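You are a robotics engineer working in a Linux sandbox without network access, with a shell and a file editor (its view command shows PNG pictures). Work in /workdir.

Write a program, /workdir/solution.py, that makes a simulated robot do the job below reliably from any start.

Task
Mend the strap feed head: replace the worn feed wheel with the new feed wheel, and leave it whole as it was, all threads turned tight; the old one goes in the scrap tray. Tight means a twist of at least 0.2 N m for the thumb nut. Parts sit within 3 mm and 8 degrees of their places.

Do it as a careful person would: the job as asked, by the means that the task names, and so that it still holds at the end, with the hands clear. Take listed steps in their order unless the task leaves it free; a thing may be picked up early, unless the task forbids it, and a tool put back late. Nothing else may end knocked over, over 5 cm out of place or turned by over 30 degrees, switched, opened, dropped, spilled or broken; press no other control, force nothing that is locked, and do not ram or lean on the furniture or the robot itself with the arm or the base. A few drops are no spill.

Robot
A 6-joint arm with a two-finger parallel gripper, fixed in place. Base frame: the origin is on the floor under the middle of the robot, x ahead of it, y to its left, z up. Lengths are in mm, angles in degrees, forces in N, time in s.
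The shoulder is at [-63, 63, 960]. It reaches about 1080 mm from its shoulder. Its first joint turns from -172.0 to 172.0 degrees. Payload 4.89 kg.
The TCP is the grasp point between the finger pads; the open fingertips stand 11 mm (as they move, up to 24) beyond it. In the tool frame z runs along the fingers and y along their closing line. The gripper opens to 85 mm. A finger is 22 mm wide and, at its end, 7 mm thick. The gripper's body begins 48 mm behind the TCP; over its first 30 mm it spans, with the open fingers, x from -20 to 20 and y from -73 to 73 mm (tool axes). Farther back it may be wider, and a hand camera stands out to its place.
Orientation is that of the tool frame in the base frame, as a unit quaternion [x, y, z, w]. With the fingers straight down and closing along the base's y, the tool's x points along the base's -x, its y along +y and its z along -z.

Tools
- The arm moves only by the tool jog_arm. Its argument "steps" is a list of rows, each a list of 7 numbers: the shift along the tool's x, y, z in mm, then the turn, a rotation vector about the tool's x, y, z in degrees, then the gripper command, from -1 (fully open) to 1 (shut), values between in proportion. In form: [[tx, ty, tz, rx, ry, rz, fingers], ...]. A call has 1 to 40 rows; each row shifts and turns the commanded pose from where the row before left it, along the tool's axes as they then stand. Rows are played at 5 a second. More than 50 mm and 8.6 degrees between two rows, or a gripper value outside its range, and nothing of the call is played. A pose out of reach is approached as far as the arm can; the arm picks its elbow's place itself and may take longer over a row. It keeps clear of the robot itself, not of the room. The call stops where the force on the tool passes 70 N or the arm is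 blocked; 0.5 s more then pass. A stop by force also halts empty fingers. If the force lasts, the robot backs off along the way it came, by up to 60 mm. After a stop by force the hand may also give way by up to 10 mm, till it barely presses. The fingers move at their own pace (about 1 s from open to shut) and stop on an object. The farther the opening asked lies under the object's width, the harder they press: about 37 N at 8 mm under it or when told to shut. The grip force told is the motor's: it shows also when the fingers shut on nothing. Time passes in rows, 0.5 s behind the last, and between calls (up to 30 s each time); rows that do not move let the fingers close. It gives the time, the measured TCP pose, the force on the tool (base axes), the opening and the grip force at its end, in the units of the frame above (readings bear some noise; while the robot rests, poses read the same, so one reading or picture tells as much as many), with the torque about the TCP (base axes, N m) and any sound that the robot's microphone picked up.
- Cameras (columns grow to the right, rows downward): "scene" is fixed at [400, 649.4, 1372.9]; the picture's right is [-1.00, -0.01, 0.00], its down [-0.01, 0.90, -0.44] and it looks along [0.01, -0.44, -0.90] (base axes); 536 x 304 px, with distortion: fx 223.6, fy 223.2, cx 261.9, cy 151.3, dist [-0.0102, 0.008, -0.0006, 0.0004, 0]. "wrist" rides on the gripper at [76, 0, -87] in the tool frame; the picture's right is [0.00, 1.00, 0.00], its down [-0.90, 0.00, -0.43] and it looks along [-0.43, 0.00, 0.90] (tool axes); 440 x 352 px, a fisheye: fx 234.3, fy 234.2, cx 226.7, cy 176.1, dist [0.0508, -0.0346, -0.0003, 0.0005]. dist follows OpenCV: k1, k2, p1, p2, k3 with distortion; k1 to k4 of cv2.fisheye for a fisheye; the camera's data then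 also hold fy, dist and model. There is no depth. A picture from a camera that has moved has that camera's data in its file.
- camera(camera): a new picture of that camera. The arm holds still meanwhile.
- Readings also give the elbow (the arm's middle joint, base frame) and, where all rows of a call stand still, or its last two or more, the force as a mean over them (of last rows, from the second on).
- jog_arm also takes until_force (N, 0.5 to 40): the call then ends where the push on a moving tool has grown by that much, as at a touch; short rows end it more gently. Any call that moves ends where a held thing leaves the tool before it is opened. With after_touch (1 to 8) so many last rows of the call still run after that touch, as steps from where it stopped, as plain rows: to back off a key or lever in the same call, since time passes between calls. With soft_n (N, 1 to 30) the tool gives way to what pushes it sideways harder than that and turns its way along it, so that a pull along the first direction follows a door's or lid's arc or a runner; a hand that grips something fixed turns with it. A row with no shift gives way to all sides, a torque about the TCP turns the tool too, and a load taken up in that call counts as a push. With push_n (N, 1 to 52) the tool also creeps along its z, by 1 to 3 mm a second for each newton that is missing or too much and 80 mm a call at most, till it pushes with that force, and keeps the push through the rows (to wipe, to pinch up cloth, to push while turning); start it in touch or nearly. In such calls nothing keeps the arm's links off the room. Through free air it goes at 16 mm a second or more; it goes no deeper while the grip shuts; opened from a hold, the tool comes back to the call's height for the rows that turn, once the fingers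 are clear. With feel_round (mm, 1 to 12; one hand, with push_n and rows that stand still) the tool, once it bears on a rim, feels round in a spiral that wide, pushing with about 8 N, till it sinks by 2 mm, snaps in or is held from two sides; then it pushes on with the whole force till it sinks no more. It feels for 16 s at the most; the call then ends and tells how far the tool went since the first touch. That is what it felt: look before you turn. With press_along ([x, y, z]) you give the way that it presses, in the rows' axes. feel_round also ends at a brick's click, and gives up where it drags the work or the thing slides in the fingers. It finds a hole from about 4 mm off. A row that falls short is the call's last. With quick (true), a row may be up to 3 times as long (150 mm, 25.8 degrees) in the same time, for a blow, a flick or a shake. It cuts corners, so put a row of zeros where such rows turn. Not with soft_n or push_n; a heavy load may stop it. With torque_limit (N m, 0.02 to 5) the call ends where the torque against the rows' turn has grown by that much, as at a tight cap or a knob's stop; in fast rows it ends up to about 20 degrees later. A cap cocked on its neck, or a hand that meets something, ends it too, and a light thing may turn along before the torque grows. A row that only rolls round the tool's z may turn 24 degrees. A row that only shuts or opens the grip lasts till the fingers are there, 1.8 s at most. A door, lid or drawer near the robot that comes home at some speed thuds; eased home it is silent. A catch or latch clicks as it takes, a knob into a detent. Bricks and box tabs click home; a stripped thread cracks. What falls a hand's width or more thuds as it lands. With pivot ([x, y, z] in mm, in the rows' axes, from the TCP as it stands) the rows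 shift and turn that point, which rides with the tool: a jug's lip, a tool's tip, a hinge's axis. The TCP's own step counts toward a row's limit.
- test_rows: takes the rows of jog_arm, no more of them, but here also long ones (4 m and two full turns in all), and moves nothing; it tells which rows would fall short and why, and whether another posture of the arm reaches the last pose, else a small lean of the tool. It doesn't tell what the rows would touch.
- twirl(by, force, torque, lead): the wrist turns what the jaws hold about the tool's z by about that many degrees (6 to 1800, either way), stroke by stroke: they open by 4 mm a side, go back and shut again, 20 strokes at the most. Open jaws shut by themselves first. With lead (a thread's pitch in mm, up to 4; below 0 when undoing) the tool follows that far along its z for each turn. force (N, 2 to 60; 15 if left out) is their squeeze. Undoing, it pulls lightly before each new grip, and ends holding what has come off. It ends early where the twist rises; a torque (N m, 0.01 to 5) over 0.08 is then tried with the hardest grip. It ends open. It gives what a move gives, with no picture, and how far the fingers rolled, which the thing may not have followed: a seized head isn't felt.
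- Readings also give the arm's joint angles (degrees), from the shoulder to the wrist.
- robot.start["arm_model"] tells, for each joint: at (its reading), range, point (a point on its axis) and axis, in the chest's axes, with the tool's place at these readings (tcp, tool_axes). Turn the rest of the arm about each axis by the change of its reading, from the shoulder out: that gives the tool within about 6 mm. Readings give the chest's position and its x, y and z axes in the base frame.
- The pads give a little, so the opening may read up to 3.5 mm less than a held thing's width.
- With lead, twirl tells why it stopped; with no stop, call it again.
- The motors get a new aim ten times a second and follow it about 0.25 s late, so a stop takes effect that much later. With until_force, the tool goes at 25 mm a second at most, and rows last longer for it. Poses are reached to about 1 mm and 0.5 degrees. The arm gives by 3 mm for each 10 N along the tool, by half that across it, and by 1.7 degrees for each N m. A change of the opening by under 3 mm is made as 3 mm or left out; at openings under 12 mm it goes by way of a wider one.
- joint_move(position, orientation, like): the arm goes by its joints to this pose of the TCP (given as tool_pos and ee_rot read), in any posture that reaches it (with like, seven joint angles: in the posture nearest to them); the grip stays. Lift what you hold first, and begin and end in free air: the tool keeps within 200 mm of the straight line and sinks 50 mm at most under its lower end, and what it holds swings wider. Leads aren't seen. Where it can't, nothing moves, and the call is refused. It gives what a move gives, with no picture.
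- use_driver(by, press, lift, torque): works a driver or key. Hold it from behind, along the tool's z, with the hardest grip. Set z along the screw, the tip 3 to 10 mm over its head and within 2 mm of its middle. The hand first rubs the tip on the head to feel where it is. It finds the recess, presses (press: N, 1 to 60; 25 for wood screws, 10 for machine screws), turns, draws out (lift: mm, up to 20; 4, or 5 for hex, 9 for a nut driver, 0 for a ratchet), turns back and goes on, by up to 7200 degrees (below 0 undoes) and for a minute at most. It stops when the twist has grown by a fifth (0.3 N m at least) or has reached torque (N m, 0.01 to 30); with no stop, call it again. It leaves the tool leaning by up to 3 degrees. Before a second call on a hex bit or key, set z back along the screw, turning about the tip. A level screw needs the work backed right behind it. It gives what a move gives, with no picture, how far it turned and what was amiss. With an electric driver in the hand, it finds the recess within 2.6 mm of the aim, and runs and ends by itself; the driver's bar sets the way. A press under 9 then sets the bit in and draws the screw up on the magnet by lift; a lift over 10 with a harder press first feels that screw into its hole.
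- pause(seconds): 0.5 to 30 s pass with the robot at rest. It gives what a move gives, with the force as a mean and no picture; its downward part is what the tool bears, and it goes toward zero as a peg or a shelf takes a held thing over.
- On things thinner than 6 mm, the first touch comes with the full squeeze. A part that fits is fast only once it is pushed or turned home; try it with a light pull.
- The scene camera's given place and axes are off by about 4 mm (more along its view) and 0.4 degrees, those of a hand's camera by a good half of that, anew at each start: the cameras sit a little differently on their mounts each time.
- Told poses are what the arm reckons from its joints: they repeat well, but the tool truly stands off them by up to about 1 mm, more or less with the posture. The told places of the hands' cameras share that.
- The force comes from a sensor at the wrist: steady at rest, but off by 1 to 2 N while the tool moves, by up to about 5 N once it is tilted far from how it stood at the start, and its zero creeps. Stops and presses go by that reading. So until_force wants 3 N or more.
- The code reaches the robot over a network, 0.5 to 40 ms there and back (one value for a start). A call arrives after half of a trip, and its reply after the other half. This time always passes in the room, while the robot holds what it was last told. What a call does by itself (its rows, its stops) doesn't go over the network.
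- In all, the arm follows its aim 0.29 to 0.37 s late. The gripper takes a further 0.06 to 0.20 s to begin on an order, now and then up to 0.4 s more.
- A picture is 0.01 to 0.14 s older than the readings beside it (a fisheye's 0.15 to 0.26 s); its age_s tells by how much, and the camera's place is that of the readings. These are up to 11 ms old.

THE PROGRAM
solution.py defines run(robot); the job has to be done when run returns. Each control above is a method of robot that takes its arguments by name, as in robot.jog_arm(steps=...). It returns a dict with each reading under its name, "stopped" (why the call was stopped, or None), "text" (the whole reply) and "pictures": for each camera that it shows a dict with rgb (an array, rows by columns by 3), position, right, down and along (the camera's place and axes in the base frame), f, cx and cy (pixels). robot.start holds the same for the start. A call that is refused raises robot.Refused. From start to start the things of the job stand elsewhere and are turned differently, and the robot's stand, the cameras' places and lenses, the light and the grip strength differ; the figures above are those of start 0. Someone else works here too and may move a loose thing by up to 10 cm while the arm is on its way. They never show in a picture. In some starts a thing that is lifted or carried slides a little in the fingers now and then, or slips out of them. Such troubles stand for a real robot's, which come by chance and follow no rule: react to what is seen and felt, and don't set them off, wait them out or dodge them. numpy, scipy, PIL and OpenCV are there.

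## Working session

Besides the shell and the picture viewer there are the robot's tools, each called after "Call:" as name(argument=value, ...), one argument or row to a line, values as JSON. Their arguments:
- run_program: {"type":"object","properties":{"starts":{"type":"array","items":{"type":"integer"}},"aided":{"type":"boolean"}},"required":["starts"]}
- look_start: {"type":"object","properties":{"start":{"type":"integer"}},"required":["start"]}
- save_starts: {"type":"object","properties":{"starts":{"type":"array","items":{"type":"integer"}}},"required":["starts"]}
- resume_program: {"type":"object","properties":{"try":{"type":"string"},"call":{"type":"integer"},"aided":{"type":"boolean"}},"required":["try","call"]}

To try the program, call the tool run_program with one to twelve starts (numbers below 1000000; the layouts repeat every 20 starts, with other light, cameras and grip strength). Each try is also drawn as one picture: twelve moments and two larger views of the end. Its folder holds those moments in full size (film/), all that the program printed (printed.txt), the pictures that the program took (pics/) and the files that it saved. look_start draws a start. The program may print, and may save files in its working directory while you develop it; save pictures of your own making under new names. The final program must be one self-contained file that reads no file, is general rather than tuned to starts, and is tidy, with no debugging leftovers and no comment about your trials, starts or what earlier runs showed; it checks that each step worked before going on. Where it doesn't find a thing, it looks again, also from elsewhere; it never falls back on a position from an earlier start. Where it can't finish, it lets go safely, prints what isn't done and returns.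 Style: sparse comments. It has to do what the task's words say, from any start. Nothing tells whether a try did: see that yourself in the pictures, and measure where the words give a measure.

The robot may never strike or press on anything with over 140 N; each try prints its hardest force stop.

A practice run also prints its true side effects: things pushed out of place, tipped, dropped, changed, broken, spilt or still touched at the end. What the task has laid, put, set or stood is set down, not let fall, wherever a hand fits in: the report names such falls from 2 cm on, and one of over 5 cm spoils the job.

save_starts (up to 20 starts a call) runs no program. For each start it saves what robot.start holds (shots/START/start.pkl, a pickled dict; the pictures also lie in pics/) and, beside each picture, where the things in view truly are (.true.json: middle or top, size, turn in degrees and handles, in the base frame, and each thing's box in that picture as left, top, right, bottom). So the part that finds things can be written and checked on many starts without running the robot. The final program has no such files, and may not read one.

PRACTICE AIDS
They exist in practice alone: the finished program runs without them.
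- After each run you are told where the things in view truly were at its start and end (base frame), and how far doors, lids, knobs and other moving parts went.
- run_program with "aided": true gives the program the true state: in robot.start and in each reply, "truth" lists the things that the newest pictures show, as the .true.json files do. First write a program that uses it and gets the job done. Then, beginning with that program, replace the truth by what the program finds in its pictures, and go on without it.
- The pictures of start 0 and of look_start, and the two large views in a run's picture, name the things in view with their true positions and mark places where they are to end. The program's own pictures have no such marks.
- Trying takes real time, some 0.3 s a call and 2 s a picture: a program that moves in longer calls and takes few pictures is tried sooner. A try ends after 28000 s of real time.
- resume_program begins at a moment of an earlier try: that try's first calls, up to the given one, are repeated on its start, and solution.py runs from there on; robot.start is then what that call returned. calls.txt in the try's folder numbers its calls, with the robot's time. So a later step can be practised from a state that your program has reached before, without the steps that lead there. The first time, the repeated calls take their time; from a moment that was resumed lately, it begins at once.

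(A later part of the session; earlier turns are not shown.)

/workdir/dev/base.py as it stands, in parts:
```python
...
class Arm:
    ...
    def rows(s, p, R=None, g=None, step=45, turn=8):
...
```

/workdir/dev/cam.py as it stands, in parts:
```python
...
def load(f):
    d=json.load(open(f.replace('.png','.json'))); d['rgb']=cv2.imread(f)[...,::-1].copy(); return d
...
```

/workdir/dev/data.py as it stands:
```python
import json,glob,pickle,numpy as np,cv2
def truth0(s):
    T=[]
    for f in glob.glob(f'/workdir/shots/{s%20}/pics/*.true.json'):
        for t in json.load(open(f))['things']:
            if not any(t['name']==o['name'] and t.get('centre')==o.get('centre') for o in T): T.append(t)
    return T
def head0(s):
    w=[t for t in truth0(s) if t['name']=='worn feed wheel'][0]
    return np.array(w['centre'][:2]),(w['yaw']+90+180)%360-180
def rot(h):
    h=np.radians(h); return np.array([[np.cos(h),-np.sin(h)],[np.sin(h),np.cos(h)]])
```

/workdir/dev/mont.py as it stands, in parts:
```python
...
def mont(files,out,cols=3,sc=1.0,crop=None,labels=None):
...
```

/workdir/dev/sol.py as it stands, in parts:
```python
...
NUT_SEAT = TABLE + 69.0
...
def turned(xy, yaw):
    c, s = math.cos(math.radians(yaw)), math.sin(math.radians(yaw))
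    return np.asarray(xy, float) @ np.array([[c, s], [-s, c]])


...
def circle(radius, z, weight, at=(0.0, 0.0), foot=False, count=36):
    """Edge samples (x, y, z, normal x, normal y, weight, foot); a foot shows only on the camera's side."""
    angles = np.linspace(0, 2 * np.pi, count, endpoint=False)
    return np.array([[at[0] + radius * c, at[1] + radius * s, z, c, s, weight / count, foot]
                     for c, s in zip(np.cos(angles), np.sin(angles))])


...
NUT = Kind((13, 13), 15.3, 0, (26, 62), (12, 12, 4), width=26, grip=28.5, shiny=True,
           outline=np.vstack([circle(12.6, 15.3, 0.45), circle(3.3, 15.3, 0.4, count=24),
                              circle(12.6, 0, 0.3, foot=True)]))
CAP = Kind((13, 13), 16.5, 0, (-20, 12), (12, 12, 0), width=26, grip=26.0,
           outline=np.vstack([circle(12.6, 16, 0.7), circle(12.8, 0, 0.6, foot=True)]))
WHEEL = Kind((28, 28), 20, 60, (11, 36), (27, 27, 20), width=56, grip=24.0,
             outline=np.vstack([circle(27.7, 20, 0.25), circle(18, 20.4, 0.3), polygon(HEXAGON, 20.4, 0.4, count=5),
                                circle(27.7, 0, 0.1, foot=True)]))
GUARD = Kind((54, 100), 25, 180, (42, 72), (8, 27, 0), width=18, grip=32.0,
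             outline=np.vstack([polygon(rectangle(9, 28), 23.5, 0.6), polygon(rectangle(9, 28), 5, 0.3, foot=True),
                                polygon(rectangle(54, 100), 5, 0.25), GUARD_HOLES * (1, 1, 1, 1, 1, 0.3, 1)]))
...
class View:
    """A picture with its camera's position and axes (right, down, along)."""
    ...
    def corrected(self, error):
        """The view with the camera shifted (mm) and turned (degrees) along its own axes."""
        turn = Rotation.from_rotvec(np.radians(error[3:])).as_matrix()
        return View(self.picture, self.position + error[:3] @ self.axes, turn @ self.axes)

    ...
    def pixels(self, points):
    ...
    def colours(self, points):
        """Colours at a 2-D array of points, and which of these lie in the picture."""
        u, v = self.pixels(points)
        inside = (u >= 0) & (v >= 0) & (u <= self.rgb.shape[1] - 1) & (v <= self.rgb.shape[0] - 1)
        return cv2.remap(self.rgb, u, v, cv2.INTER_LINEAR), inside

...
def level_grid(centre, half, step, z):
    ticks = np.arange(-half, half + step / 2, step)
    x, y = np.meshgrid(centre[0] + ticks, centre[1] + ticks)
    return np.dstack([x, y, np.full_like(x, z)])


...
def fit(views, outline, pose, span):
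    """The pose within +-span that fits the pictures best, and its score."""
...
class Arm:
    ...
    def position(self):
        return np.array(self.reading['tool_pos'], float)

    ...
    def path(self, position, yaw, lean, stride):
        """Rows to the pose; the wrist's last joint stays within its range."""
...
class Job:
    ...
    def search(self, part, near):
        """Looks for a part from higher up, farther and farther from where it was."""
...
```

Call:
run_program(
  starts=[3,19,11,17],
  aided=true,
)

```text
start 3: the program ran to its end; ended at 609 s after 338 calls; force stops 0; side effects: none; picture: runs/014_start3/film.png
truly, at the start (base frame, mm): feed wheel middle [458.0, 351.0, 750.0], turned 122.0 degrees; guard middle [615.0, 150.0, 816.0], turned -90.0 degrees; shaft cap middle [629.0, 150.0, 791.0], turned -90.0 degrees; thumb nut middle [629.0, 232.0, 817.0], turned -90.0 degrees; thumb nut middle [629.0, 68.0, 817.0], turned -90.0 degrees; worn feed wheel middle [629.0, 150.0, 773.0], turned -90.0 degrees; scrap tray top [636.0, -105.0, 744.0], turned -81.0 degrees; scrap tray middle [636.0, -105.0, 757.0], turned -81.0 degrees; leaflet middle [932.0, 111.0, 873.0], turned -101.0 degrees
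truly, at the end (base frame, mm): feed wheel middle [629.0, 150.0, 773.0], turned 95.0 degrees; guard middle [615.0, 149.0, 816.0], turned -90.0 degrees; shaft cap middle [629.0, 150.0, 791.0], turned -90.0 degrees; thumb nut middle [629.0, 232.0, 817.0], turned 25.0 degrees; thumb nut middle [629.0, 68.0, 817.0], turned 20.0 degrees; worn feed wheel middle [637.0, -104.0, 754.0], turned -81.0 degrees; scrap tray top [636.0, -105.0, 744.0], turned -81.0 degrees; scrap tray middle [636.0, -105.0, 757.0], turned -81.0 degrees; leaflet middle [932.0, 111.0, 873.0], turned -101.0 degrees
The feed wheel is replaced and the head is closed.
t 609.1 calls 338

start 19: the program ran to its end; ended at 659 s after 380 calls; force stops 0; side effects: none; picture: runs/014_start19/film.png
truly, at the start (base frame, mm): feed wheel middle [960.0, -276.0, 750.0], turned -26.0 degrees; guard middle [753.0, -329.0, 816.0], turned -135.0 degrees; shaft cap middle [763.0, -338.0, 791.0], turned -135.0 degrees; thumb nut middle [821.0, -280.0, 817.0], turned -135.0 degrees; thumb nut middle [705.0, -396.0, 817.0], turned -135.0 degrees; worn feed wheel middle [763.0, -338.0, 773.0], turned -135.0 degrees; scrap tray top [549.0, -530.0, 744.0], turned -147.0 degrees; scrap tray middle [549.0, -530.0, 757.0], turned -147.0 degrees
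truly, at the end (base frame, mm): feed wheel middle [763.0, -338.0, 773.0], turned -73.0 degrees; guard middle [753.0, -329.0, 816.0], turned -135.0 degrees; shaft cap middle [763.0, -338.0, 791.0], turned -135.0 degrees; thumb nut middle [821.0, -280.0, 817.0], turned -7.0 degrees; thumb nut middle [705.0, -396.0, 817.0], turned -10.0 degrees; worn feed wheel middle [548.0, -532.0, 754.0], turned -146.0 degrees; scrap tray top [549.0, -530.0, 744.0], turned -147.0 degrees; scrap tray middle [549.0, -530.0, 757.0], turned -147.0 degrees; leaflet middle [1012.0, -553.0, 873.0], turned -136.0 degrees
The feed wheel is replaced and the head is closed.
t 659.0 calls 380

start 11: the program ran to its end; ended at 653 s after 374 calls; force stops 0; side effects: none; picture: runs/014_start11/film.png
truly, at the start (base frame, mm): feed wheel middle [692.0, -749.0, 750.0], turned -166.0 degrees; guard middle [350.0, -615.0, 816.0], turned 180.0 degrees; shaft cap middle [350.0, -629.0, 791.0], turned 180.0 degrees; thumb nut middle [432.0, -629.0, 817.0], turned 180.0 degrees; thumb nut middle [268.0, -629.0, 817.0], turned 180.0 degrees; worn feed wheel middle [350.0, -629.0, 773.0], turned 180.0 degrees; scrap tray top [61.0, -671.0, 744.0], turned 174.0 degrees; scrap tray middle [61.0, -671.0, 757.0], turned 174.0 degrees
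truly, at the end (base frame, mm): feed wheel middle [350.0, -629.0, 773.0], turned 179.0 degrees; guard middle [350.0, -616.0, 816.0], turned 180.0 degrees; shaft cap middle [350.0, -629.0, 791.0], turned -179.0 degrees; thumb nut middle [432.0, -629.0, 817.0], turned -54.0 degrees; thumb nut middle [268.0, -629.0, 817.0], turned -50.0 degrees; worn feed wheel middle [59.0, -672.0, 754.0], turned 174.0 degrees; scrap tray top [61.0, -671.0, 744.0], turned 174.0 degrees; leaflet middle [398.0, -854.0, 873.0], turned -164.0 degrees; scrap tray middle [61.0, -671.0, 757.0], turned 174.0 degrees
The feed wheel is replaced and the head is closed.
t 653.0 calls 374

start 17: the program ran to its end; ended at 629 s after 342 calls; force stops 0; side effects: none; picture: runs/014_start17/film.png
truly, at the start (base frame, mm): feed wheel middle [420.0, 242.0, 750.0], turned 51.0 degrees; guard middle [615.0, 200.0, 816.0], turned -90.0 degrees; shaft cap middle [629.0, 200.0, 791.0], turned -90.0 degrees; thumb nut middle [629.0, 118.0, 817.0], turned -90.0 degrees; worn feed wheel middle [629.0, 200.0, 773.0], turned -90.0 degrees; scrap tray top [514.0, -34.0, 744.0], turned -115.0 degrees
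truly, at the end (base frame, mm): feed wheel middle [629.0, 200.0, 773.0], turned 32.0 degrees; guard middle [615.0, 199.0, 816.0], turned -90.0 degrees; shaft cap middle [629.0, 200.0, 791.0], turned -90.0 degrees; thumb nut middle [629.0, 282.0, 817.0], turned 36.0 degrees; thumb nut middle [629.0, 118.0, 817.0], turned 34.0 degrees; worn feed wheel middle [516.0, -35.0, 754.0], turned -114.0 degrees; scrap tray top [514.0, -34.0, 744.0], turned -115.0 degrees; scrap tray middle [514.0, -34.0, 757.0], turned -115.0 degrees; leaflet middle [881.0, 239.0, 873.0], turned -94.0 degrees
The feed wheel is replaced and the head is closed.
t 629.0 calls 342
```

```bash
cd /workdir; grep -v PIC runs/014_start3/log.txt | cut -c1-210 | sed -n '38,62p'; echo ....; grep -n "fit_wheel" runs/014_start3/log.txt; awk '/> fit_wheel/,/< fit_cap/' runs/014_start3/log.txt | grep -v PIC | cut -c1-200 | grep -v "^ *> " | head -70
```

```text
    #28 t35 n3 dz-3.5 rz0  p [628.8, 231.8, 838.6] F [2.9, 4.7, -8.9] Mz -0.01 gap 26.0 45 j -165  
   < comes_away False hold [  0.     0.   -28.5  155.37] at [628.8 231.8 810.1 330.1]
   > regrip_nut <thumb nut [629.05 231.16 809.    -0.07]> 809.8761111111111 165
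    #29 t37 n1 dz0.0 rz0  p [628.8, 231.9, 838.6] F [0.1, 0.2, 0.1] Mz 0.0 gap 34.8 0 j -165  
    #30 t41 n16 dz3.5 rz330  p [629.4, 231.0, 838.9] F [-0.2, -0.5, 0.0] Mz 0.02 gap 34.8 0 j 165  
    > shut_on <thumb nut [629.05 231.16 809.    -0.07]>
     #31 t42 n1 dz0.0 rz0  p [628.8, 231.6, 839.0] F [-1.1, 2.4, 0.5] Mz 0.01 gap 25.5 46 j 165  
    < shut_on True hold [  0.     0.   -28.5  155.42] at [628.8  231.6  810.5   -0.09]
   < regrip_nut 0.02 hold [  0.     0.   -28.5  155.42] at [628.8  231.6  810.5   -0.09]
   #32 t46 n14 dz-0.9 rz-330  p [629.0, 232.0, 840.2] F [-2.7, 3.7, 0.8] Mz -0.01 gap 25.5 46 j -165  
   > comes_away
    #33 t47 n3 dz-3.5 rz0  p [629.0, 232.0, 840.2] F [0.2, 3.8, -8.5] Mz -0.01 gap 25.5 46 j -165  
   < comes_away False hold [  0.     0.   -28.5  155.42] at [629.   232.   811.7  329.69]
   > regrip_nut <thumb nut [629.05 231.16 809.    -0.07]> 810.7927777777777 165
    #34 t49 n1 dz0.0 rz0  p [629.0, 232.0, 840.3] F [-0.4, -0.1, 0.2] Mz 0.02 gap 35.5 0 j -165  
    #35 t53 n16 dz3.6 rz330  p [628.9, 230.9, 840.2] F [0.0, 0.1, 0.6] Mz 0.0 gap 35.5 0 j 165  
    > shut_on <thumb nut [629.05 231.16 809.    -0.07]>
     #36 t54 n1 dz0.0 rz0  p [628.5, 231.6, 840.3] F [-1.0, 2.2, 0.5] Mz -0.01 gap 25.5 46 j 165  
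    < shut_on True hold [  0.     0.   -28.5  155.42] at [628.5  231.6  811.8   -0.09]
   < regrip_nut 0.0 hold [  0.     0.   -28.5  155.42] at [628.5  231.6  811.8   -0.09]
   #37 t57 n14 dz-0.9 rz-330  p [628.5, 231.8, 841.2] F [-1.7, 3.6, -0.1] Mz -0.01 gap 25.5 46 j -165  
   > comes_away
    #38 t59 n3 dz-3.5 rz0  p [628.5, 231.8, 841.2] F [0.2, 4.0, -6.4] Mz 0.01 gap 25.5 45 j -165  
   < comes_away False hold [  0.     0.   -28.5  155.42] at [628.5  231.8  812.7  330.04]
   > regrip_nut <thumb nut [629.05 231.16 809.    -0.07]> 811.7097222222221 165
....
361:  > fit_wheel
386:  < fit_wheel None hold None at None
    #174 t313 n6 dz-101.0 rz-0  p [457.2, 349.3, 879.8] F [0.1, -0.1, -2.2] Mz 0.0 gap 55.5 46 j -10  
    #175 t316 n12 dz0.1 rz33  p [629.2, 150.2, 880.2] F [-0.5, 0.5, -1.9] Mz 0.02 gap 55.5 46 j -2  
    #176 t318 n4 dz51.1 rz0  p [629.5, 150.4, 829.0] F [-0.7, 0.2, -1.2] Mz 0.0 gap 55.5 46 j -2  
    < look_at_held 0.7120003121097943 hold [  0.25  -1.25 -24.   -66.25] at [629.83 149.17 805.   -62.47]
    #178 t319 n2 dz0.0 rz-2  p [628.7, 150.4, 828.9] F [0.2, -0.1, -1.7] Mz 0.0 gap 55.5 46 j -4  
   < line_up None hold [  0.25  -1.25 -24.   -66.25] at [629.08 149.18 804.9  -60.18]
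    #179 t324 n31 dz45.5 rz0 {'until_force': 5} p [628.4, 150.2, 800.9] F [-0.1, -0.5, -2.2] Mz -0.01 gap 55.5 46 j -4 stopped in row 21: the force on the tool changed by as much as was ask 
   < sinks_to False hold [  0.25  -1.25 -24.   -66.25] at [628.78 148.98 776.9  -60.18]
   #180 t326 n8 dz0.0 rz8 {'push_n': 5} p [628.2, 150.0, 795.2] F [-5.3, -3.0, 2.6] Mz 0.26 gap 55.5 46 j 3  
    #181 t327 n8 dz10.9 rz0 {'until_force': 5} p [628.2, 150.0, 795.2] F [-0.9, -0.3, 0.0] Mz 0.18 gap 55.5 46 j 3 stopped in row 3: the force on the tool changed by as much as was aske 
   < sinks_to False hold [  0.25  -1.25 -24.   -66.25] at [628.42 148.74 771.2  -67.51]
   #182 t331 n16 dz0.0 rz-16 {'push_n': 5} p [628.9, 149.8, 787.7] F [-1.6, -2.4, 1.0] Mz -0.31 gap 55.5 46 j -12  
    #183 t332 n3 dz3.9 rz-0 {'until_force': 5} p [628.9, 149.8, 787.6] F [-0.5, -0.1, 0.1] Mz -0.3 gap 55.5 46 j -12 stopped in row 3: the force on the tool changed by as much as was aske 
   < sinks_to True hold [  0.25  -1.25 -24.   -66.25] at [629.43 148.64 763.6  -52.81]
    #184 t333 n1 dz0.0 rz0  p [629.0, 150.6, 787.9] F [-0.4, -0.2, 0.1] Mz 0.01 gap 68.0 0 j -12  
    #185 t335 n4 dz-92.4 rz0  p [629.4, 150.5, 879.8] F [-0.3, 0.0, -0.7] Mz -0.01 gap 68.0 0 j -12  
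   < leave_mounted None hold None at None
  < fit_wheel None hold None at None
 < with_part None hold None at None
    #186 t337 n7 dz0.1 rz-8  p [537.1, 337.9, 880.6] F [-0.1, -0.6, -0.6] Mz -0.01 gap 54.0 0 j -1  
    < spot [536.87 337.   740.     0.  ] hold None at None
   < locate <view> hold None at None
   < grasp_yaw 21.98241298091652 hold None at None
   #188 t338 n2 dz39.2 rz0  p [535.9, 336.2, 841.1] F [0.0, 0.3, -0.1] Mz 0.02 gap 46.0 0 j 0  
   #189 t339 n2 dz37.0 rz0  p [536.2, 336.6, 804.0] F [0.0, 0.2, 0.0] Mz 0.02 gap 46.0 0 j 0  
   < spot [537.42 337.05 740.     0.  ] hold None at None
   #191 t340 n2 dz6.0 rz0  p [536.4, 336.5, 798.8] F [0.3, 0.2, 0.2] Mz 0.03 gap 46.0 0 j 0  
   #192 t341 n2 dz0.2 rz0  p [537.4, 336.4, 798.9] F [0.1, 0.4, -0.4] Mz 0.01 gap 46.0 0 j 0  
   #193 t342 n2 dz0.2 rz0  p [537.5, 337.3, 797.9] F [-0.4, -0.2, -0.1] Mz 0.02 gap 46.0 0 j 0  
   #194 t344 n8 dz32.0 rz0 {'until_force': 6} p [537.5, 337.2, 766.2] F [0.0, -0.2, 0.0] Mz 0.01 gap 46.0 0 j 0  
    #195 t346 n1 dz0.0 rz0  p [537.4, 337.2, 766.1] F [0.3, 0.0, 0.2] Mz 0.01 gap 26.0 46 j 0  
   < shut_on True hold [  0.     0.   -26.   -21.98] at [537.4  337.2  740.1   -0.31]
   #196 t347 n2 dz-15.0 rz0  p [537.2, 337.1, 781.4] F [-0.1, 0.2, -0.3] Mz -0.01 gap 26.0 46 j 0  
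   < look_at_held 1.0833333333333337 hold [  0.    -1.08 -26.   -21.98] at [537.6  336.09 755.4   -0.31]
  < pick_up None hold [  0.    -1.08 -26.   -21.98] at [537.6  336.09 755.4   -0.31]
    #198 t349 n5 dz-98.9 rz-0  p [537.1, 337.9, 880.2] F [-0.1, -0.2, -0.8] Mz -0.01 gap 26.0 46 j 0  
    #199 t351 n10 dz0.2 rz22  p [628.9, 149.9, 880.1] F [-0.1, 0.2, -0.5] Mz 0.0 gap 26.0 46 j 2  
    #200 t353 n3 dz49.0 rz-0  p [628.3, 149.9, 831.6] F [0.0, 0.1, 0.1] Mz 0.02 gap 26.0 46 j 2  
    < look_at_held 1.2018504251546633 hold [  1.    -0.42 -26.   -21.98] at [629.3  149.48 805.6  -22.1 ]
    #202 t354 n2 dz0.1 rz-0  p [628.3, 149.9, 831.7] F [-0.2, 0.3, 0.3] Mz 0.02 gap 26.0 45 j 2  
   < line_up None hold [  1.    -0.42 -26.   -21.98] at [629.3  149.48 805.7  -22.1 ]
    #203 t358 n16 dz23.7 rz-0 {'until_force': 4} p [627.9, 150.2, 810.5] F [0.1, 0.1, 0.9] Mz 0.02 gap 26.0 45 j 2 stopped in row 16: the force on the tool changed by as much as was ask 
   < sinks_to True hold [  1.    -0.42 -26.   -21.98] at [628.9  149.78 784.5  -22.1 ]
   #204 t361 n15 dz12.0 rz-0 {'until_force': 20} p [627.8, 150.0, 809.1] F [0.5, -0.2, 0.7] Mz 0.01 gap 26.0 46 j 2 stopped in row 14: the force on the tool changed by as much as was ask ['heard: snap
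    #205 t362 n1 dz0.0 rz0  p [627.8, 149.9, 809.1] F [-0.1, 0.0, 0.3] Mz 0.01 gap 42.0 0 j 2  
    #206 t363 n3 dz-71.1 rz0  p [628.2, 149.8, 879.7] F [-0.2, 0.1, -0.1] Mz 0.0 gap 42.0 0 j 2  
   < leave_mounted None hold None at None
  < fit_cap None hold None at None
```

```bash
cd /workdir; awk '/> screw_on/{c++} c==1' runs/014_start3/log.txt | grep  "^ *#\|look_at_held [0-9]" | grep -v PIC | cut -c1-190 | sed -e 's/^ *//' | awk 'NR<20 || (NR>32 && NR<58)'; grep -h "slipped\|END" runs/014_*/log.txt runs/014_*/printed.txt
```

```text
#235 t401 n5 dz-96.5 rz0  p [607.4, 341.4, 880.0] F [-0.3, 0.4, -1.2] Mz -0.01 gap 25.5 46 j -15  
#236 t404 n11 dz-0.0 rz-140  p [628.9, 230.0, 880.1] F [-0.1, 0.4, -1.0] Mz 0.01 gap 25.5 45 j -165  
#237 t405 n2 dz22.5 rz-0  p [628.8, 230.0, 857.7] F [-0.2, 0.2, -0.4] Mz 0.04 gap 25.5 46 j -165  
< look_at_held 2.0615528128088303 hold [  0.62   0.92 -28.5  -35.03] at [628.09 229.14 829.2  139.7 ]
#239 t406 n2 dz0.1 rz0  p [629.1, 231.9, 857.4] F [0.2, 0.2, -0.6] Mz 0.04 gap 25.5 45 j -165  
#240 t409 n11 dz16.5 rz-0 {'until_force': 4} p [629.2, 231.7, 843.5] F [-0.5, 0.1, -0.1] Mz 0.01 gap 25.5 46 j -165 stopped in row 11: the force on the tool changed by as much as was as
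#241 t410 n1 dz0.9 rz0  p [629.2, 231.7, 843.5] F [-0.7, 0.3, 2.7] Mz 0.02 gap 25.5 45 j -165  
#242 t415 n20 dz0.4 rz160 {'pivot': [-0.625, 0.9166666666666665, 0.0], 'torque_limit': 0.15} p [628.5, 231.8, 843.3] F [1.4, 6.0, 0.0] Mz 0.04 gap 25.5 46 j -5  
#243 t416 n1 dz0.0 rz0  p [628.5, 231.8, 843.4] F [1.2, 6.6, -0.2] Mz 0.04 gap 25.5 46 j -5  
#244 t417 n3 dz-3.5 rz0  p [628.5, 231.8, 843.4] F [2.7, 6.5, -7.2] Mz 0.04 gap 25.5 46 j -5  
#245 t418 n1 dz0.0 rz0  p [628.5, 231.9, 843.4] F [0.3, 0.8, 0.2] Mz 0.01 gap 35.5 0 j -5  
#246 t421 n9 dz3.3 rz-160  p [629.0, 229.6, 842.9] F [-0.6, 0.5, 0.0] Mz 0.02 gap 35.5 0 j -165  
#247 t422 n1 dz0.0 rz0  p [629.0, 231.8, 843.2] F [0.1, 5.1, 0.2] Mz -0.02 gap 25.5 46 j -165  
#248 t425 n14 dz0.9 rz330 {'torque_limit': 0.12} p [629.0, 231.8, 842.4] F [0.4, 5.6, 1.7] Mz 0.02 gap 25.2 46 j 165  
#249 t427 n1 dz0.0 rz0  p [629.0, 231.9, 842.4] F [-0.6, 0.6, 0.0] Mz -0.01 gap 35.2 0 j 165  
#250 t431 n16 dz-0.3 rz-330  p [629.3, 230.9, 841.7] F [-0.4, 0.4, -0.4] Mz 0.0 gap 35.2 0 j -165  
#251 t432 n1 dz0.0 rz0  p [629.2, 232.0, 841.9] F [0.1, 2.7, -0.1] Mz -0.02 gap 25.2 45 j -165  
#252 t436 n14 dz0.9 rz330 {'torque_limit': 0.12} p [629.1, 232.0, 840.8] F [0.6, 2.9, -0.3] Mz 0.04 gap 25.2 46 j 165  
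#253 t437 n1 dz0.0 rz0  p [629.1, 230.9, 841.0] F [-0.5, 0.4, -0.7] Mz 0.01 gap 35.2 0 j 165  
#267 t477 n1 dz0.0 rz0  p [628.9, 231.7, 837.1] F [0.3, 2.9, -0.5] Mz 0.0 gap 25.2 46 j -165  
#268 t481 n14 dz0.9 rz330 {'torque_limit': 0.12} p [628.9, 232.0, 836.0] F [0.4, 3.4, -0.3] Mz 0.01 gap 25.2 46 j 165  
#269 t482 n1 dz0.0 rz0  p [628.9, 230.7, 836.4] F [-0.3, 0.3, -0.2] Mz 0.01 gap 35.2 0 j 165  
#270 t486 n16 dz-0.5 rz-330  p [629.5, 230.9, 836.1] F [-0.2, 0.2, -0.1] Mz 0.01 gap 35.2 0 j -165  
#271 t488 n1 dz0.0 rz0  p [629.6, 231.8, 836.3] F [0.4, 2.6, 0.0] Mz 0.02 gap 25.2 46 j -165  
#272 t489 n14 dz0.9 rz330 {'torque_limit': 0.12} p [629.7, 231.1, 836.1] F [1.1, 0.1, -0.7] Mz -0.23 gap 25.2 46 j -123 stopped in row 4: the torque grew by the amount asked; the commande
#273 t490 n1 dz0.0 rz0  p [629.7, 231.1, 836.1] F [-0.2, 0.5, -0.1] Mz 0.0 gap 35.2 0 j -127  
#274 t492 n7 dz-1.6 rz123  p [628.4, 231.2, 837.1] F [-0.1, 0.2, -0.5] Mz -0.02 gap 35.2 0 j -3  
#275 t494 n1 dz0.0 rz0  p [628.3, 231.7, 837.2] F [-0.7, 2.1, -0.3] Mz 0.09 gap 25.2 46 j -3  
#276 t495 n2 dz0.0 rz2  p [628.3, 231.7, 837.1] F [-0.8, -0.3, 0.2] Mz 0.24 gap 25.2 46 j -1  
#277 t496 n2 dz0.0 rz2  p [628.3, 231.7, 837.1] F [-0.3, 0.6, -0.6] Mz 0.24 gap 25.2 45 j 1  
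#278 t497 n2 dz0.0 rz2  p [628.4, 231.7, 837.1] F [-2.6, 1.1, -0.2] Mz 0.31 gap 25.2 46 j 2  
#279 t498 n1 dz0.0 rz0  p [628.4, 231.7, 837.1] F [0.1, 0.2, -0.1] Mz 0.02 gap 38.5 0 j 3  
#280 t499 n3 dz-42.5 rz0  p [629.0, 231.7, 880.4] F [0.0, 0.4, -1.0] Mz 0.0 gap 38.5 0 j 3  
#281 t502 n9 dz0.2 rz26  p [503.8, -19.8, 879.7] F [-0.5, 0.7, -0.7] Mz 0.01 gap 54.5 0 j -1  
#283 t503 n3 dz36.4 rz-15  p [503.0, -21.1, 843.7] F [-0.3, 0.0, 0.3] Mz 0.01 gap 46.5 0 j -16  
#284 t504 n2 dz37.1 rz0  p [502.6, -19.6, 806.5] F [-0.3, 0.2, 0.0] Mz 0.0 gap 46.5 0 j -16  
#286 t505 n2 dz6.0 rz0  p [502.5, -20.7, 800.2] F [-0.7, 0.2, -0.3] Mz 0.01 gap 46.5 0 j -15  
#287 t506 n2 dz-0.1 rz0  p [502.5, -20.7, 800.2] F [-0.5, 0.4, 0.0] Mz 0.0 gap 46.5 0 j -15  
#288 t508 n2 dz-0.1 rz0  p [501.6, -19.5, 800.4] F [-0.3, -0.1, 0.0] Mz -0.02 gap 46.5 0 j -15  
#289 t510 n8 dz32.0 rz0 {'until_force': 6} p [501.9, -19.7, 768.6] F [-0.3, 0.1, -0.2] Mz 0.03 gap 46.5 0 j -15  
#290 t511 n1 dz0.0 rz0  p [501.9, -19.6, 768.7] F [-0.2, 0.6, 0.2] Mz 0.03 gap 26.0 46 j -15  
#291 t512 n2 dz-15.0 rz0  p [501.6, -19.6, 783.7] F [0.0, 0.0, -1.2] Mz 0.0 gap 26.0 46 j -15  
< look_at_held 1.2500000000000002 hold [ -0.75  -1.   -28.5    5.21] at [500.76 -20.53 755.2    0.16]
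 END head [ 350.94 -628.81  740.    -89.93] cam [ 1.89  2.14  2.7  -0.06 -0.04 -0.08]
 END head [628.14 200.66 740.    -0.02] cam [-0.97 -0.91  0.22 -0.17 -0.34  0.01]
 END head [ 762.74 -337.94  740.    -44.95] cam [-0.85 -1.45 -1.42 -0.22  0.03 -0.23]
 END head [628.94 149.16 740.    -0.07] cam [-1.27  1.71 -0.97 -0.24 -0.06 -0.15]
```

```bash
cd /workdir; for s in 19 11 17; do echo == $s; awk '/> fit_wheel/,/< fit_guard/' runs/014_start$s/log.txt | grep "sinks_to [TF]\|look_at_held [0-9]\|push_n" | cut -c1-150 | sed -e 's/^ *//'; done; cat > dev/t5.py <<'E'
import sys,time; sys.path.insert(0,'/workdir/dev')
from data import *; from cam import load
from sol import *
np.set_printoptions(suppress=True,linewidth=200,precision=2)
for d in sys.argv[1:]:
    head,e=pickle.load(open(d+'/cal.pkl','rb'))
    L=open(d+'/log.txt').read().split('> measure_head')[1].split('< measure_head')[0]
    ns=[int(l.split()[0][1:]) for l in L.split('\n') if 'PIC' in l]; print(d,head,e)
    for n in ns:
        v=View(load(f'{d}/pics/{n:03d}_wrist.png')).corrected(e); o=''
        for side in (1,-1):
            p=np.r_[head[:2]+turned((0,side*82),head[3]),NUT_SEAT,0]; u,w=v.pixels(p[:3]+(0,0,15))
            if 25<u<415 and 25<w<225:
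                q,sc=fit([v],NUT.outline,p,(3,3,0,0)); o+=f' {side:2d} {turned(q[:2]-p[:2],-head[3])} {sc:.2f}'
        print('  ',n,v.picture['age_s'],o)
E
python3 dev/t5.py runs/014_start3 runs/014_start19
```

```text
== 19
< look_at_held 0.7083333333333333 hold [ -0.5    0.5  -24.    -3.75] at [ 762.59 -337.89  804.2   -47.91]
< sinks_to True hold [ -0.5    0.5  -24.    -3.75] at [ 763.15 -337.59  762.3   -44.86]
< look_at_held 0.9718253158075499 hold [  0.5    0.83 -26.    20.69] at [ 783.16 -128.4   754.6    -0.04]
< look_at_held 0.41666666666666663 hold [  0.75   0.5  -26.    20.69] at [ 763.28 -338.27  804.7   -24.08]
< sinks_to False hold [  0.75   0.5  -26.    20.69] at [ 763.48 -338.07  791.3   -24.08]
#211 t380 n2 dz0.0 rz0 {'push_n': 8, 'feel_round': 4} p [761.4, -337.1, 810.2] F [0.8, -0.6, 1.4] Mz 0.0 gap 26.0 46 j 10 stopped in row 2: it san
< look_at_held 1.0307764064044151 hold [ -0.25  -1.   -32.   269.5 ] at [ 648.33 -219.28  754.7   314.68]
< look_at_held 0.08333333333333326 hold [ -0.25  -0.92 -32.   269.67] at [ 752.58 -327.92  830.    315.31]
< sinks_to True hold [ -0.25  -0.92 -32.   269.67] at [ 753.28 -328.32  803.4   315.31]
== 11
< look_at_held 0.3535533905932738 hold [ -0.12   1.08 -24.    61.25] at [ 350.59 -629.99  804.2   -29.64]
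< sinks_to True hold [ -0.12   1.08 -24.    61.25] at [ 350.99 -628.9   762.6   -30.05]
< look_at_held 1.457737973711325 hold [ -0.75   1.25 -26.    59.3 ] at [ 511.59 -494.22  755.1    -0.03]
< look_at_held 0.2083333333333334 hold [ -0.88   1.08 -26.    59.3 ] at [ 351.18 -629.42  804.3   -30.29]
< sinks_to False hold [ -0.88   1.08 -26.    59.3 ] at [ 350.88 -629.02  792.1   -30.29]
#216 t381 n2 dz0.0 rz0 {'push_n': 8, 'feel_round': 4} p [349.9, -629.2, 809.4] F [0.6, 0.3, 1.2] Mz 0.03 gap 25.8 45 j 13 stopped in row 2: it san
< look_at_held 1.3565683830083088 hold [  1.    -0.92 -32.   269.67] at [ 350.71 -463.11  754.5   270.24]
< look_at_held 0.6934715407122182 hold [  0.62  -1.5  -32.   269.67] at [ 350.84 -615.09  829.4   270.24]
< sinks_to True hold [  0.62  -1.5  -32.   269.67] at [ 351.24 -615.39  803.5   270.13]
== 17
< look_at_held 0.8003905296791061 hold [ -0.5    0.33 -24.    -1.88] at [627.61 200.45 805.    -4.28]
< sinks_to True hold [ -0.5    0.33 -24.    -1.88] at [628.29 200.62 762.3   -0.16]
< look_at_held 0.26352313834736496 hold [  0.25   0.08 -26.    -7.21] at [493.84 189.91 754.8    0.13]
< look_at_held 0.8003905296791061 hold [ -0.38   0.58 -26.    -7.21] at [627.32 201.38 805.2   -7.09]
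< sinks_to False hold [ -0.38   0.58 -26.    -7.21] at [627.72 200.58 791.2   -7.09]
#199 t362 n2 dz0.0 rz0 {'push_n': 8, 'feel_round': 4} p [627.0, 199.8, 809.9] F [1.0, 0.8, 1.3] Mz 0.0 gap 25.9 51 j 7 stopped in row 2: it sank a
< look_at_held 0.8549285220284664 hold [  0.62  -0.58 -32.   -90.33] at [458.08 414.23 754.9    0.15]
< look_at_held 0.6009252125773316 hold [  1.12  -0.92 -32.   -90.  ] at [614.21 201.53 829.9    0.49]
< sinks_to True hold [  1.12  -0.92 -32.   -90.  ] at [614.12 201.03 803.7    0.  ]
runs/014_start3 [628.94 149.16 740.    -0.07] [-1.27  1.71 -0.97 -0.24 -0.06 -0.15]Traceback (most recent call last):
  File "/workdir/dev/t5.py", line 10, in <module>
    v=View(load(f'{d}/pics/{n:03d}_wrist.png')).corrected(e); o=''
           ~~~~^^^^^^^^^^^^^^^^^^^^^^^^^^^^^^^
  File "/workdir/dev/cam.py", line 5, in load
    d=json.load(open(f.replace('.png','.json'))); d['rgb']=cv2.imread(f)[...,::-1].copy(); return d
                ~~~~^^^^^^^^^^^^^^^^^^^^^^^^^^^
FileNotFoundError: [Errno 2] No such file or directory: 'runs/014_start3/pics/007_wrist.json'
```

```bash
cd /workdir; ls runs/014_start3/pics | grep png | head -12 | tr '\n' ' '; grep PIC runs/014_start3/log.txt | head -10 | cut -c1-12 | tr '\n' ' '; sed -i 's/{n:03d}_wrist/{n+1:03d}_wrist/' dev/t5.py; python3 dev/t5.py runs/014_start3 runs/014_start19 runs/014_start17;  grep "sank" runs/014_start19/log.txt | cut -c100-400
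```

```text
000_scene.png 000_wrist.png 002_wrist.png 004_wrist.png 008_wrist.png 010_wrist.png 013_wrist.png 015_wrist.png 017_wrist.png 020_wrist.png 022_wrist.png 078_wrist.png   #2 PIC fee   #4 PIC fee   #7 PIC fee   #9 PIC fee   #11 PIC fe   #13 PIC fe   #15 PIC fe   #17 PIC fe   #19 PIC fe     #60 PIC  runs/014_start3 [628.94 149.16 740.    -0.07] [-1.27  1.71 -0.97 -0.24 -0.06 -0.15]
   7 0.171   1 [0.12 0.13] 0.50 -1 [ 0.25 -0.37] 0.59
   9 0.198   1 [0.12 0.38] 0.52
4] Mz 0.0 gap 26.0 46 j 10 stopped in row 2: it sank and bears again, or is held from two sides;  ['the tool went since the first touch: [-0.9, 0.5, 0.3]']Traceback (most recent call last):
  File "/workdir/dev/t5.py", line 10, in <module>
    v=View(load(f'{d}/pics/{n+1:03d}_wrist.png')).corrected(e); o=''
           ~~~~^^^^^^^^^^^^^^^^^^^^^^^^^^^^^^^^^
  File "/workdir/dev/cam.py", line 5, in load
    d=json.load(open(f.replace('.png','.json'))); d['rgb']=cv2.imread(f)[...,::-1].copy(); return d
                ~~~~^^^^^^^^^^^^^^^^^^^^^^^^^^^
FileNotFoundError: [Errno 2] No such file or directory: 'runs/014_start3/pics/012_wrist.json'
```

```bash
cd /workdir; sed -n 1,24p runs/014_start3/calls.txt | tr '\n' ';'; cat >> dev/data.py <<'E'
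def pics(d):
    """[(file, log line number, log line)] of the wrist pictures that the program took"""
    fs=sorted(glob.glob(d+'/pics/*wrist.png'),key=lambda f:int(f.split('/')[-1].split('_')[0]))[1:]
    L=open(d+'/log.txt').read().split('\n'); P=[(i,l) for i,l in enumerate(L) if ' PIC' in l]
    fs=fs[len(fs)-len(P):]
    return [(f,i,l) for f,(i,l) in zip(fs,P)],L
E
python3 - <<'E'
s=open('dev/t5.py').read()
s=s.replace("""    L=open(d+'/log.txt').read().split('> measure_head')[1].split('< measure_head')[0]
    ns=[int(l.split()[0][1:]) for l in L.split('\\n') if 'PIC' in l]; print(d,head,e)""","""    P,L=pics(d); a=[i for i,l in enumerate(L) if 'measure_head' in l]; ns=[f for f,i,l in P if a[0]<i<a[1]]; print(d,head,e)""").replace("load(f'{d}/pics/{n+1:03d}_wrist.png')","load(n)").replace("print('  ',n,","print('  ',n[-13:-10],")
open('dev/t5.py','w').write(s)
E
python3 dev/t5.py runs/014_start3 runs/014_start19 runs/014_start17
```

```text
1 2.3 s jog_arm;2 2.3 s camera;3 4.8 s jog_arm;4 4.8 s camera;5 6.9 s jog_arm;6 8.2 s jog_arm;7 8.2 s camera;8 10.3 s jog_arm;9 10.3 s camera;10 13.0 s jog_arm;11 13.0 s camera;12 14.5 s jog_arm;13 14.5 s camera;14 16.0 s jog_arm;15 16.0 s camera;16 18.7 s jog_arm;17 18.7 s camera;18 20.2 s jog_arm;19 20.2 s camera;20 22.3 s jog_arm;21 23.3 s jog_arm;22 24.4 s jog_arm;23 25.5 s jog_arm;24 27.5 s jog_arm;runs/014_start3 [628.94 149.16 740.    -0.07] [-1.27  1.71 -0.97 -0.24 -0.06 -0.15]
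   008 0.171   1 [0.12 0.13] 0.50 -1 [ 0.25 -0.37] 0.59
   010 0.198   1 [0.12 0.38] 0.52
   013 0.192   1 [-0.38  0.62] 0.41
   015 0.171  -1 [ 0.13 -0.12] 0.55
   017 0.197  -1 [ 0.   -0.12] 0.45
   020 0.168  -1 [-0.12 -0.  ] 0.49
   022 0.184   1 [ 0.13 -0.25] 0.51
runs/014_start19 [ 762.74 -337.94  740.    -44.95] [-0.85 -1.45 -1.42 -0.22  0.03 -0.23]
   009 0.202   1 [0.   0.35] 0.44 -1 [ 0.09 -0.09] 0.64
   012 0.186   1 [-0.09 -0.09] 0.53
   014 0.204   1 [0.   0.88] 0.39
   016 0.198  -1 [-0.18  0.53] 0.48
   019 0.199  -1 [-0.09 -0.09] 0.41
   021 0.193  -1 [0.09 0.09] 0.46
   023 0.177   1 [-0.18  0.18] 0.51
runs/014_start17 [628.14 200.66 740.    -0.02] [-0.97 -0.91  0.22 -0.17 -0.34  0.01]
   009 0.223   1 [0.25 0.13] 0.44 -1 [ 0.13 -0.5 ] 0.59
   012 0.225   1 [ 0.   -0.12] 0.49
   014 0.215   1 [ 0.   -0.25] 0.38
   016 0.218  -1 [-0.    0.25] 0.44
   019 0.221  -1 [-0.12 -0.13] 0.36
   021 0.198  -1 [-0.    0.12] 0.46
   023 0.201   1 [0.12 0.13] 0.42
```

```bash
cd /workdir; cat > dev/t6.py <<'E'
import sys,re; sys.path.insert(0,'/workdir/dev')
from data import *; from cam import load; from mont import mont
from sol import *
np.set_printoptions(suppress=True,linewidth=200,precision=2)
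KINDS={28.5:NUT,26:CAP,24:WHEEL,32:GUARD}
def held(d):
    head,e=pickle.load(open(d+'/cal.pkl','rb')); P,L=pics(d); out=[]
    for f,i,l in P:
        m=re.search(r'< look_at_held \S+ hold \[(.*?)\]',L[i+1])
        if not m: continue
        hold=np.array(m.group(1).split(),float); v=View(load(f))
        A=v.axes; z=-(-0.43*0+0)*A[0]
        # hand frame from the told mount
        M=np.array([[0,1,0],[0.903,0,0.43],[0.43,0,-0.903]])
        pos=np.array([-75.7,0,86.1])
        out.append((f,KINDS[round(-hold[2]*2)/2] if round(-hold[2]*2)/2 in KINDS else None,hold,View(v.picture,pos,M).corrected(e),l))
    return out
def draw(v,k,pose,half=24):
    g=level_grid(pose*(0,0,0,0),half,half/130,pose[2]+k.height); im=(v.colours(g)[0][...,::-1]*255).astype(np.uint8).copy()
    o=k.outline; P=np.c_[turned(o[:,:2],pose[3]),o[:,2]]+pose[:3]
    r=P-v.position; Q=v.position+r*((g[0,0,2]-v.position[2])/r[:,2:3])
    for q in Q: cv2.circle(im,(int(round((q[0]+half)*130/half)),int(round((q[1]+half)*130/half))),1,(0,255,0),-1)
    cv2.line(im,(0,130),(260,130),(255,255,255),1); cv2.line(im,(130,0),(130,260),(255,255,255),1)
    return im
if __name__=='__main__':
    ims=[];ls=[]
    for d in sys.argv[1:]:
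        for f,k,hold,v,l in held(d):
            ims.append(draw(v,k,hold,34 if k in(WHEEL,GUARD) else 22)); ls.append(f[-13:-10]+' %.1f %.1f'%tuple(hold[:2]))
    mont(ims,'dev/a.png',7,1,labels=ls)
E
python3 dev/t6.py runs/014_start3 runs/014_start11
```

```text
(no output)
```

View /workdir/dev/a.png

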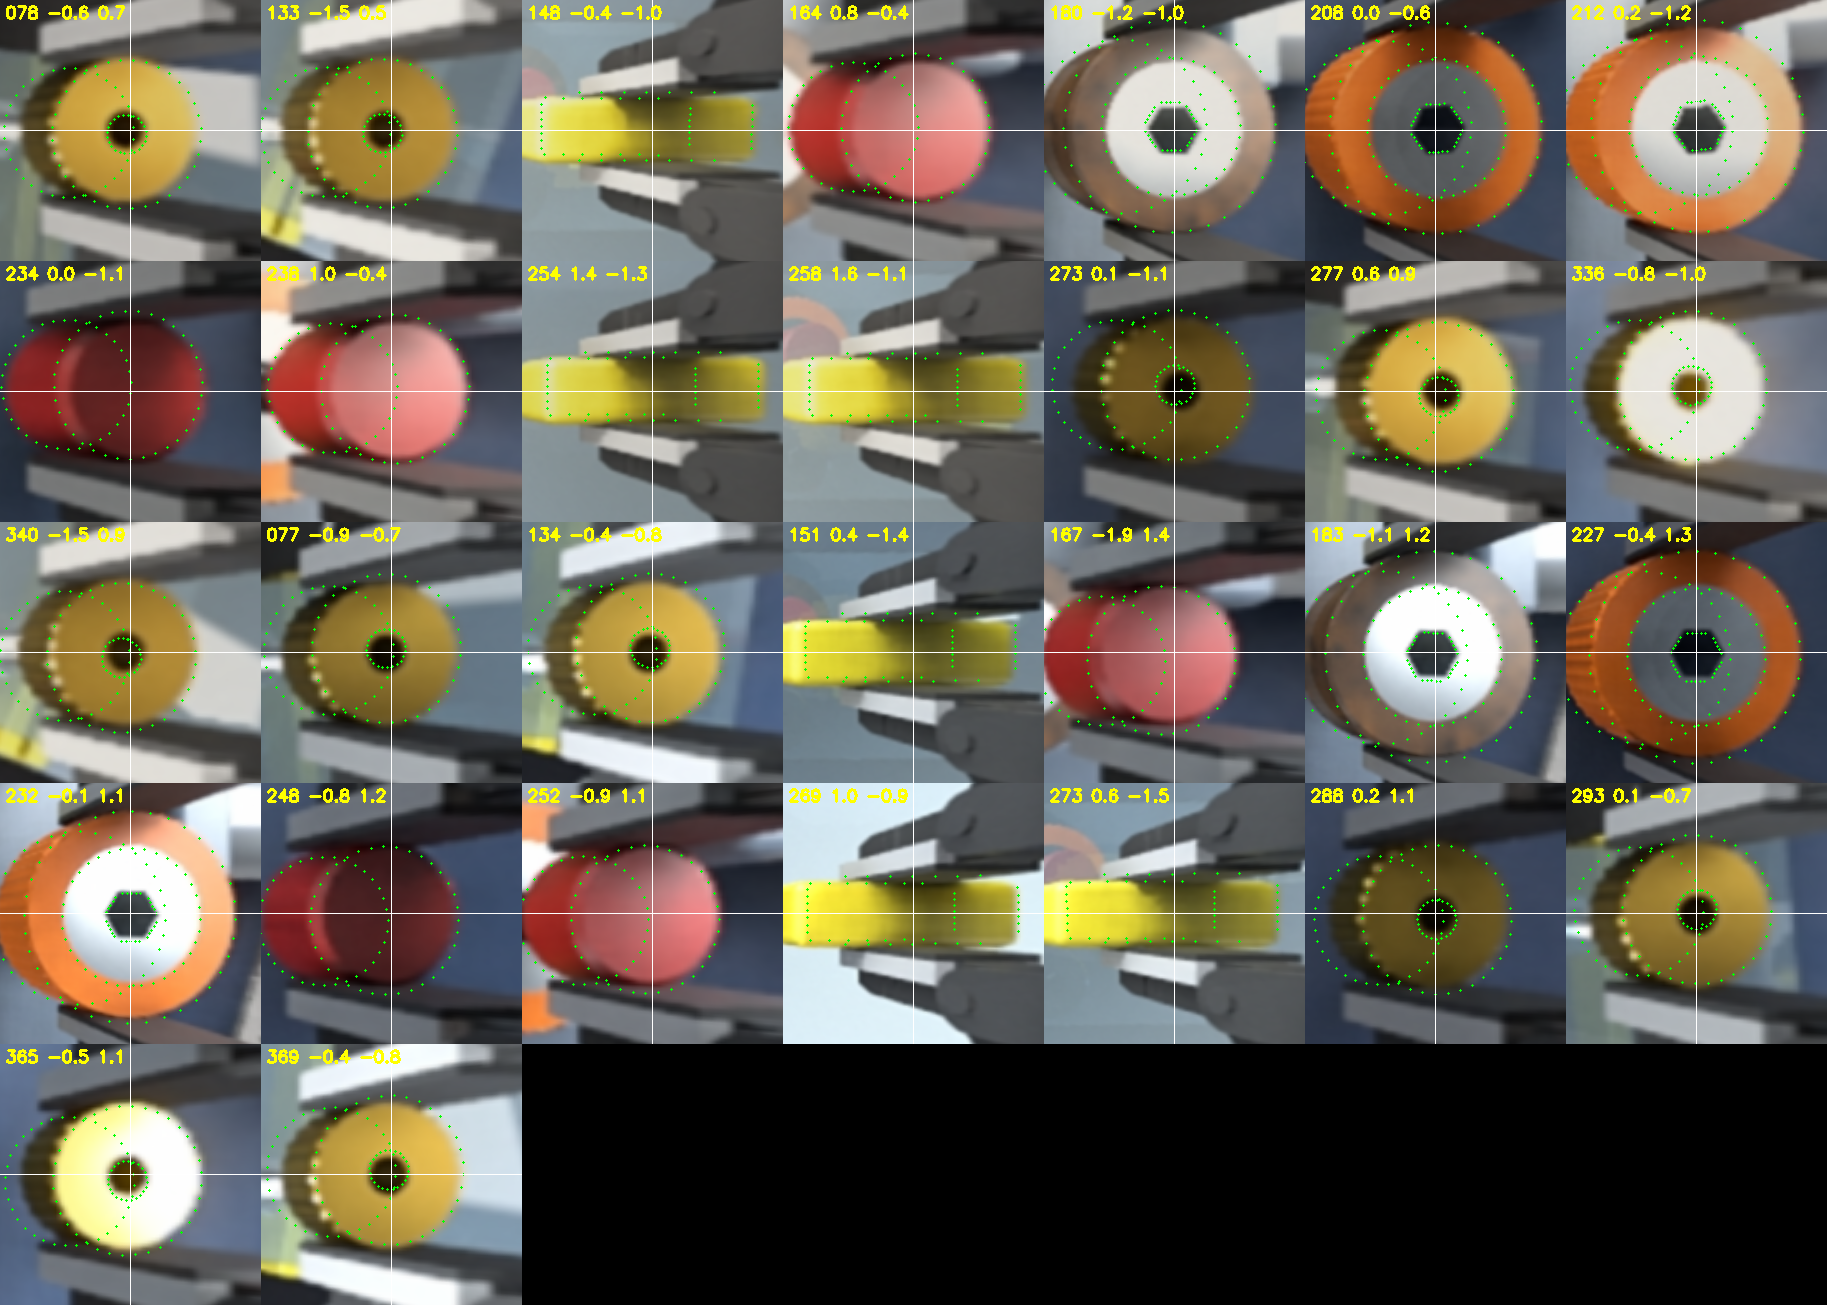

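```bash
cd /workdir; python3 - <<'E'
import sys,re; sys.path.insert(0,'/workdir/dev')
from data import *
np.set_printoptions(suppress=True,linewidth=200,precision=2)
for d in ('runs/014_start3','runs/014_start11'):
    P,L=pics(d); print(d); rows=[]
    for f,i,l in P:
        j=i-1
        while ' p [' not in L[j]: j-=1
        p=np.array(eval(re.search(r' p (\[.*?\])',L[j]).group(1))); c=json.load(open(f.replace('.png','.json')))
        A=np.array([c['right'],c['down'],c['along']]); rows.append((A,np.array(c['position'])-p,p))
    M=np.vstack([np.c_[A.T,np.eye(3)[:,:2]] for A,_,_ in rows]); b=np.concatenate([r[1] for r in rows]); x=np.linalg.lstsq(M,b,rcond=None)[0]
    res=(b-M@x).reshape(-1,3); print(x,'res sd',res.std(0))
    for r,q in list(zip(rows,res))[::5]: print(r[2],round(np.degrees(np.arctan2(r[0][2][1],r[0][2][0]))),q+np.r_[x[3:],0])
E
```

```text
runs/014_start3
[  -0.    -31.34 -110.12   -0.08   -0.91] res sd [0.16 0.19 0.2 ]
[ 610.1  150.  1079.7] 2 [-0.1  -0.86 -0.06]
[627.  150.9 900. ] 90 [-0.04 -0.95 -0.06]
[628.8  67.4 861.7] 158 [ 0.07 -0.64  0.1 ]
[ 636.6 -104.3  812.9] 9 [ 0.05 -0.78  0.1 ]
[629.5 150.4 829. ] 4 [-0.06 -1.07  0.04]
[462.  150.2 880.7] 90 [-0.08 -0.92 -0.1 ]
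[606.  342.  806.3] 35 [ 0.01 -1.11 -0.07]
[501.6 -19.6 783.7] -4 [ 0.12 -0.92  0.04]
runs/014_start11
[  -0.04  -31.33 -110.23    0.99    0.24] res sd [0.14 0.17 0.15]
[ 343.8 -616.  1079.8] -77 [1.12 0.17 0.19]
[ 348.3 -627.1  899.8] 0 [0.47 0.23 0.13]
[ 269.3 -629.5  861.1] 82 [ 0.99  0.12 -0.03]
[  60.7 -673.   813.5] -96 [0.99 0.1  0.04]
[ 652.9 -589.2  802.1] -74 [ 0.91  0.12 -0.08]
[ 510.9 -495.5  781.1] -59 [ 1.1   0.26 -0.15]
[ 350.2 -613.6  861.4] 0 [ 0.96 -0.05  0.02]
[ 154.1 -559.8  879.8] -93 [ 1.12  0.13 -0.34]
```

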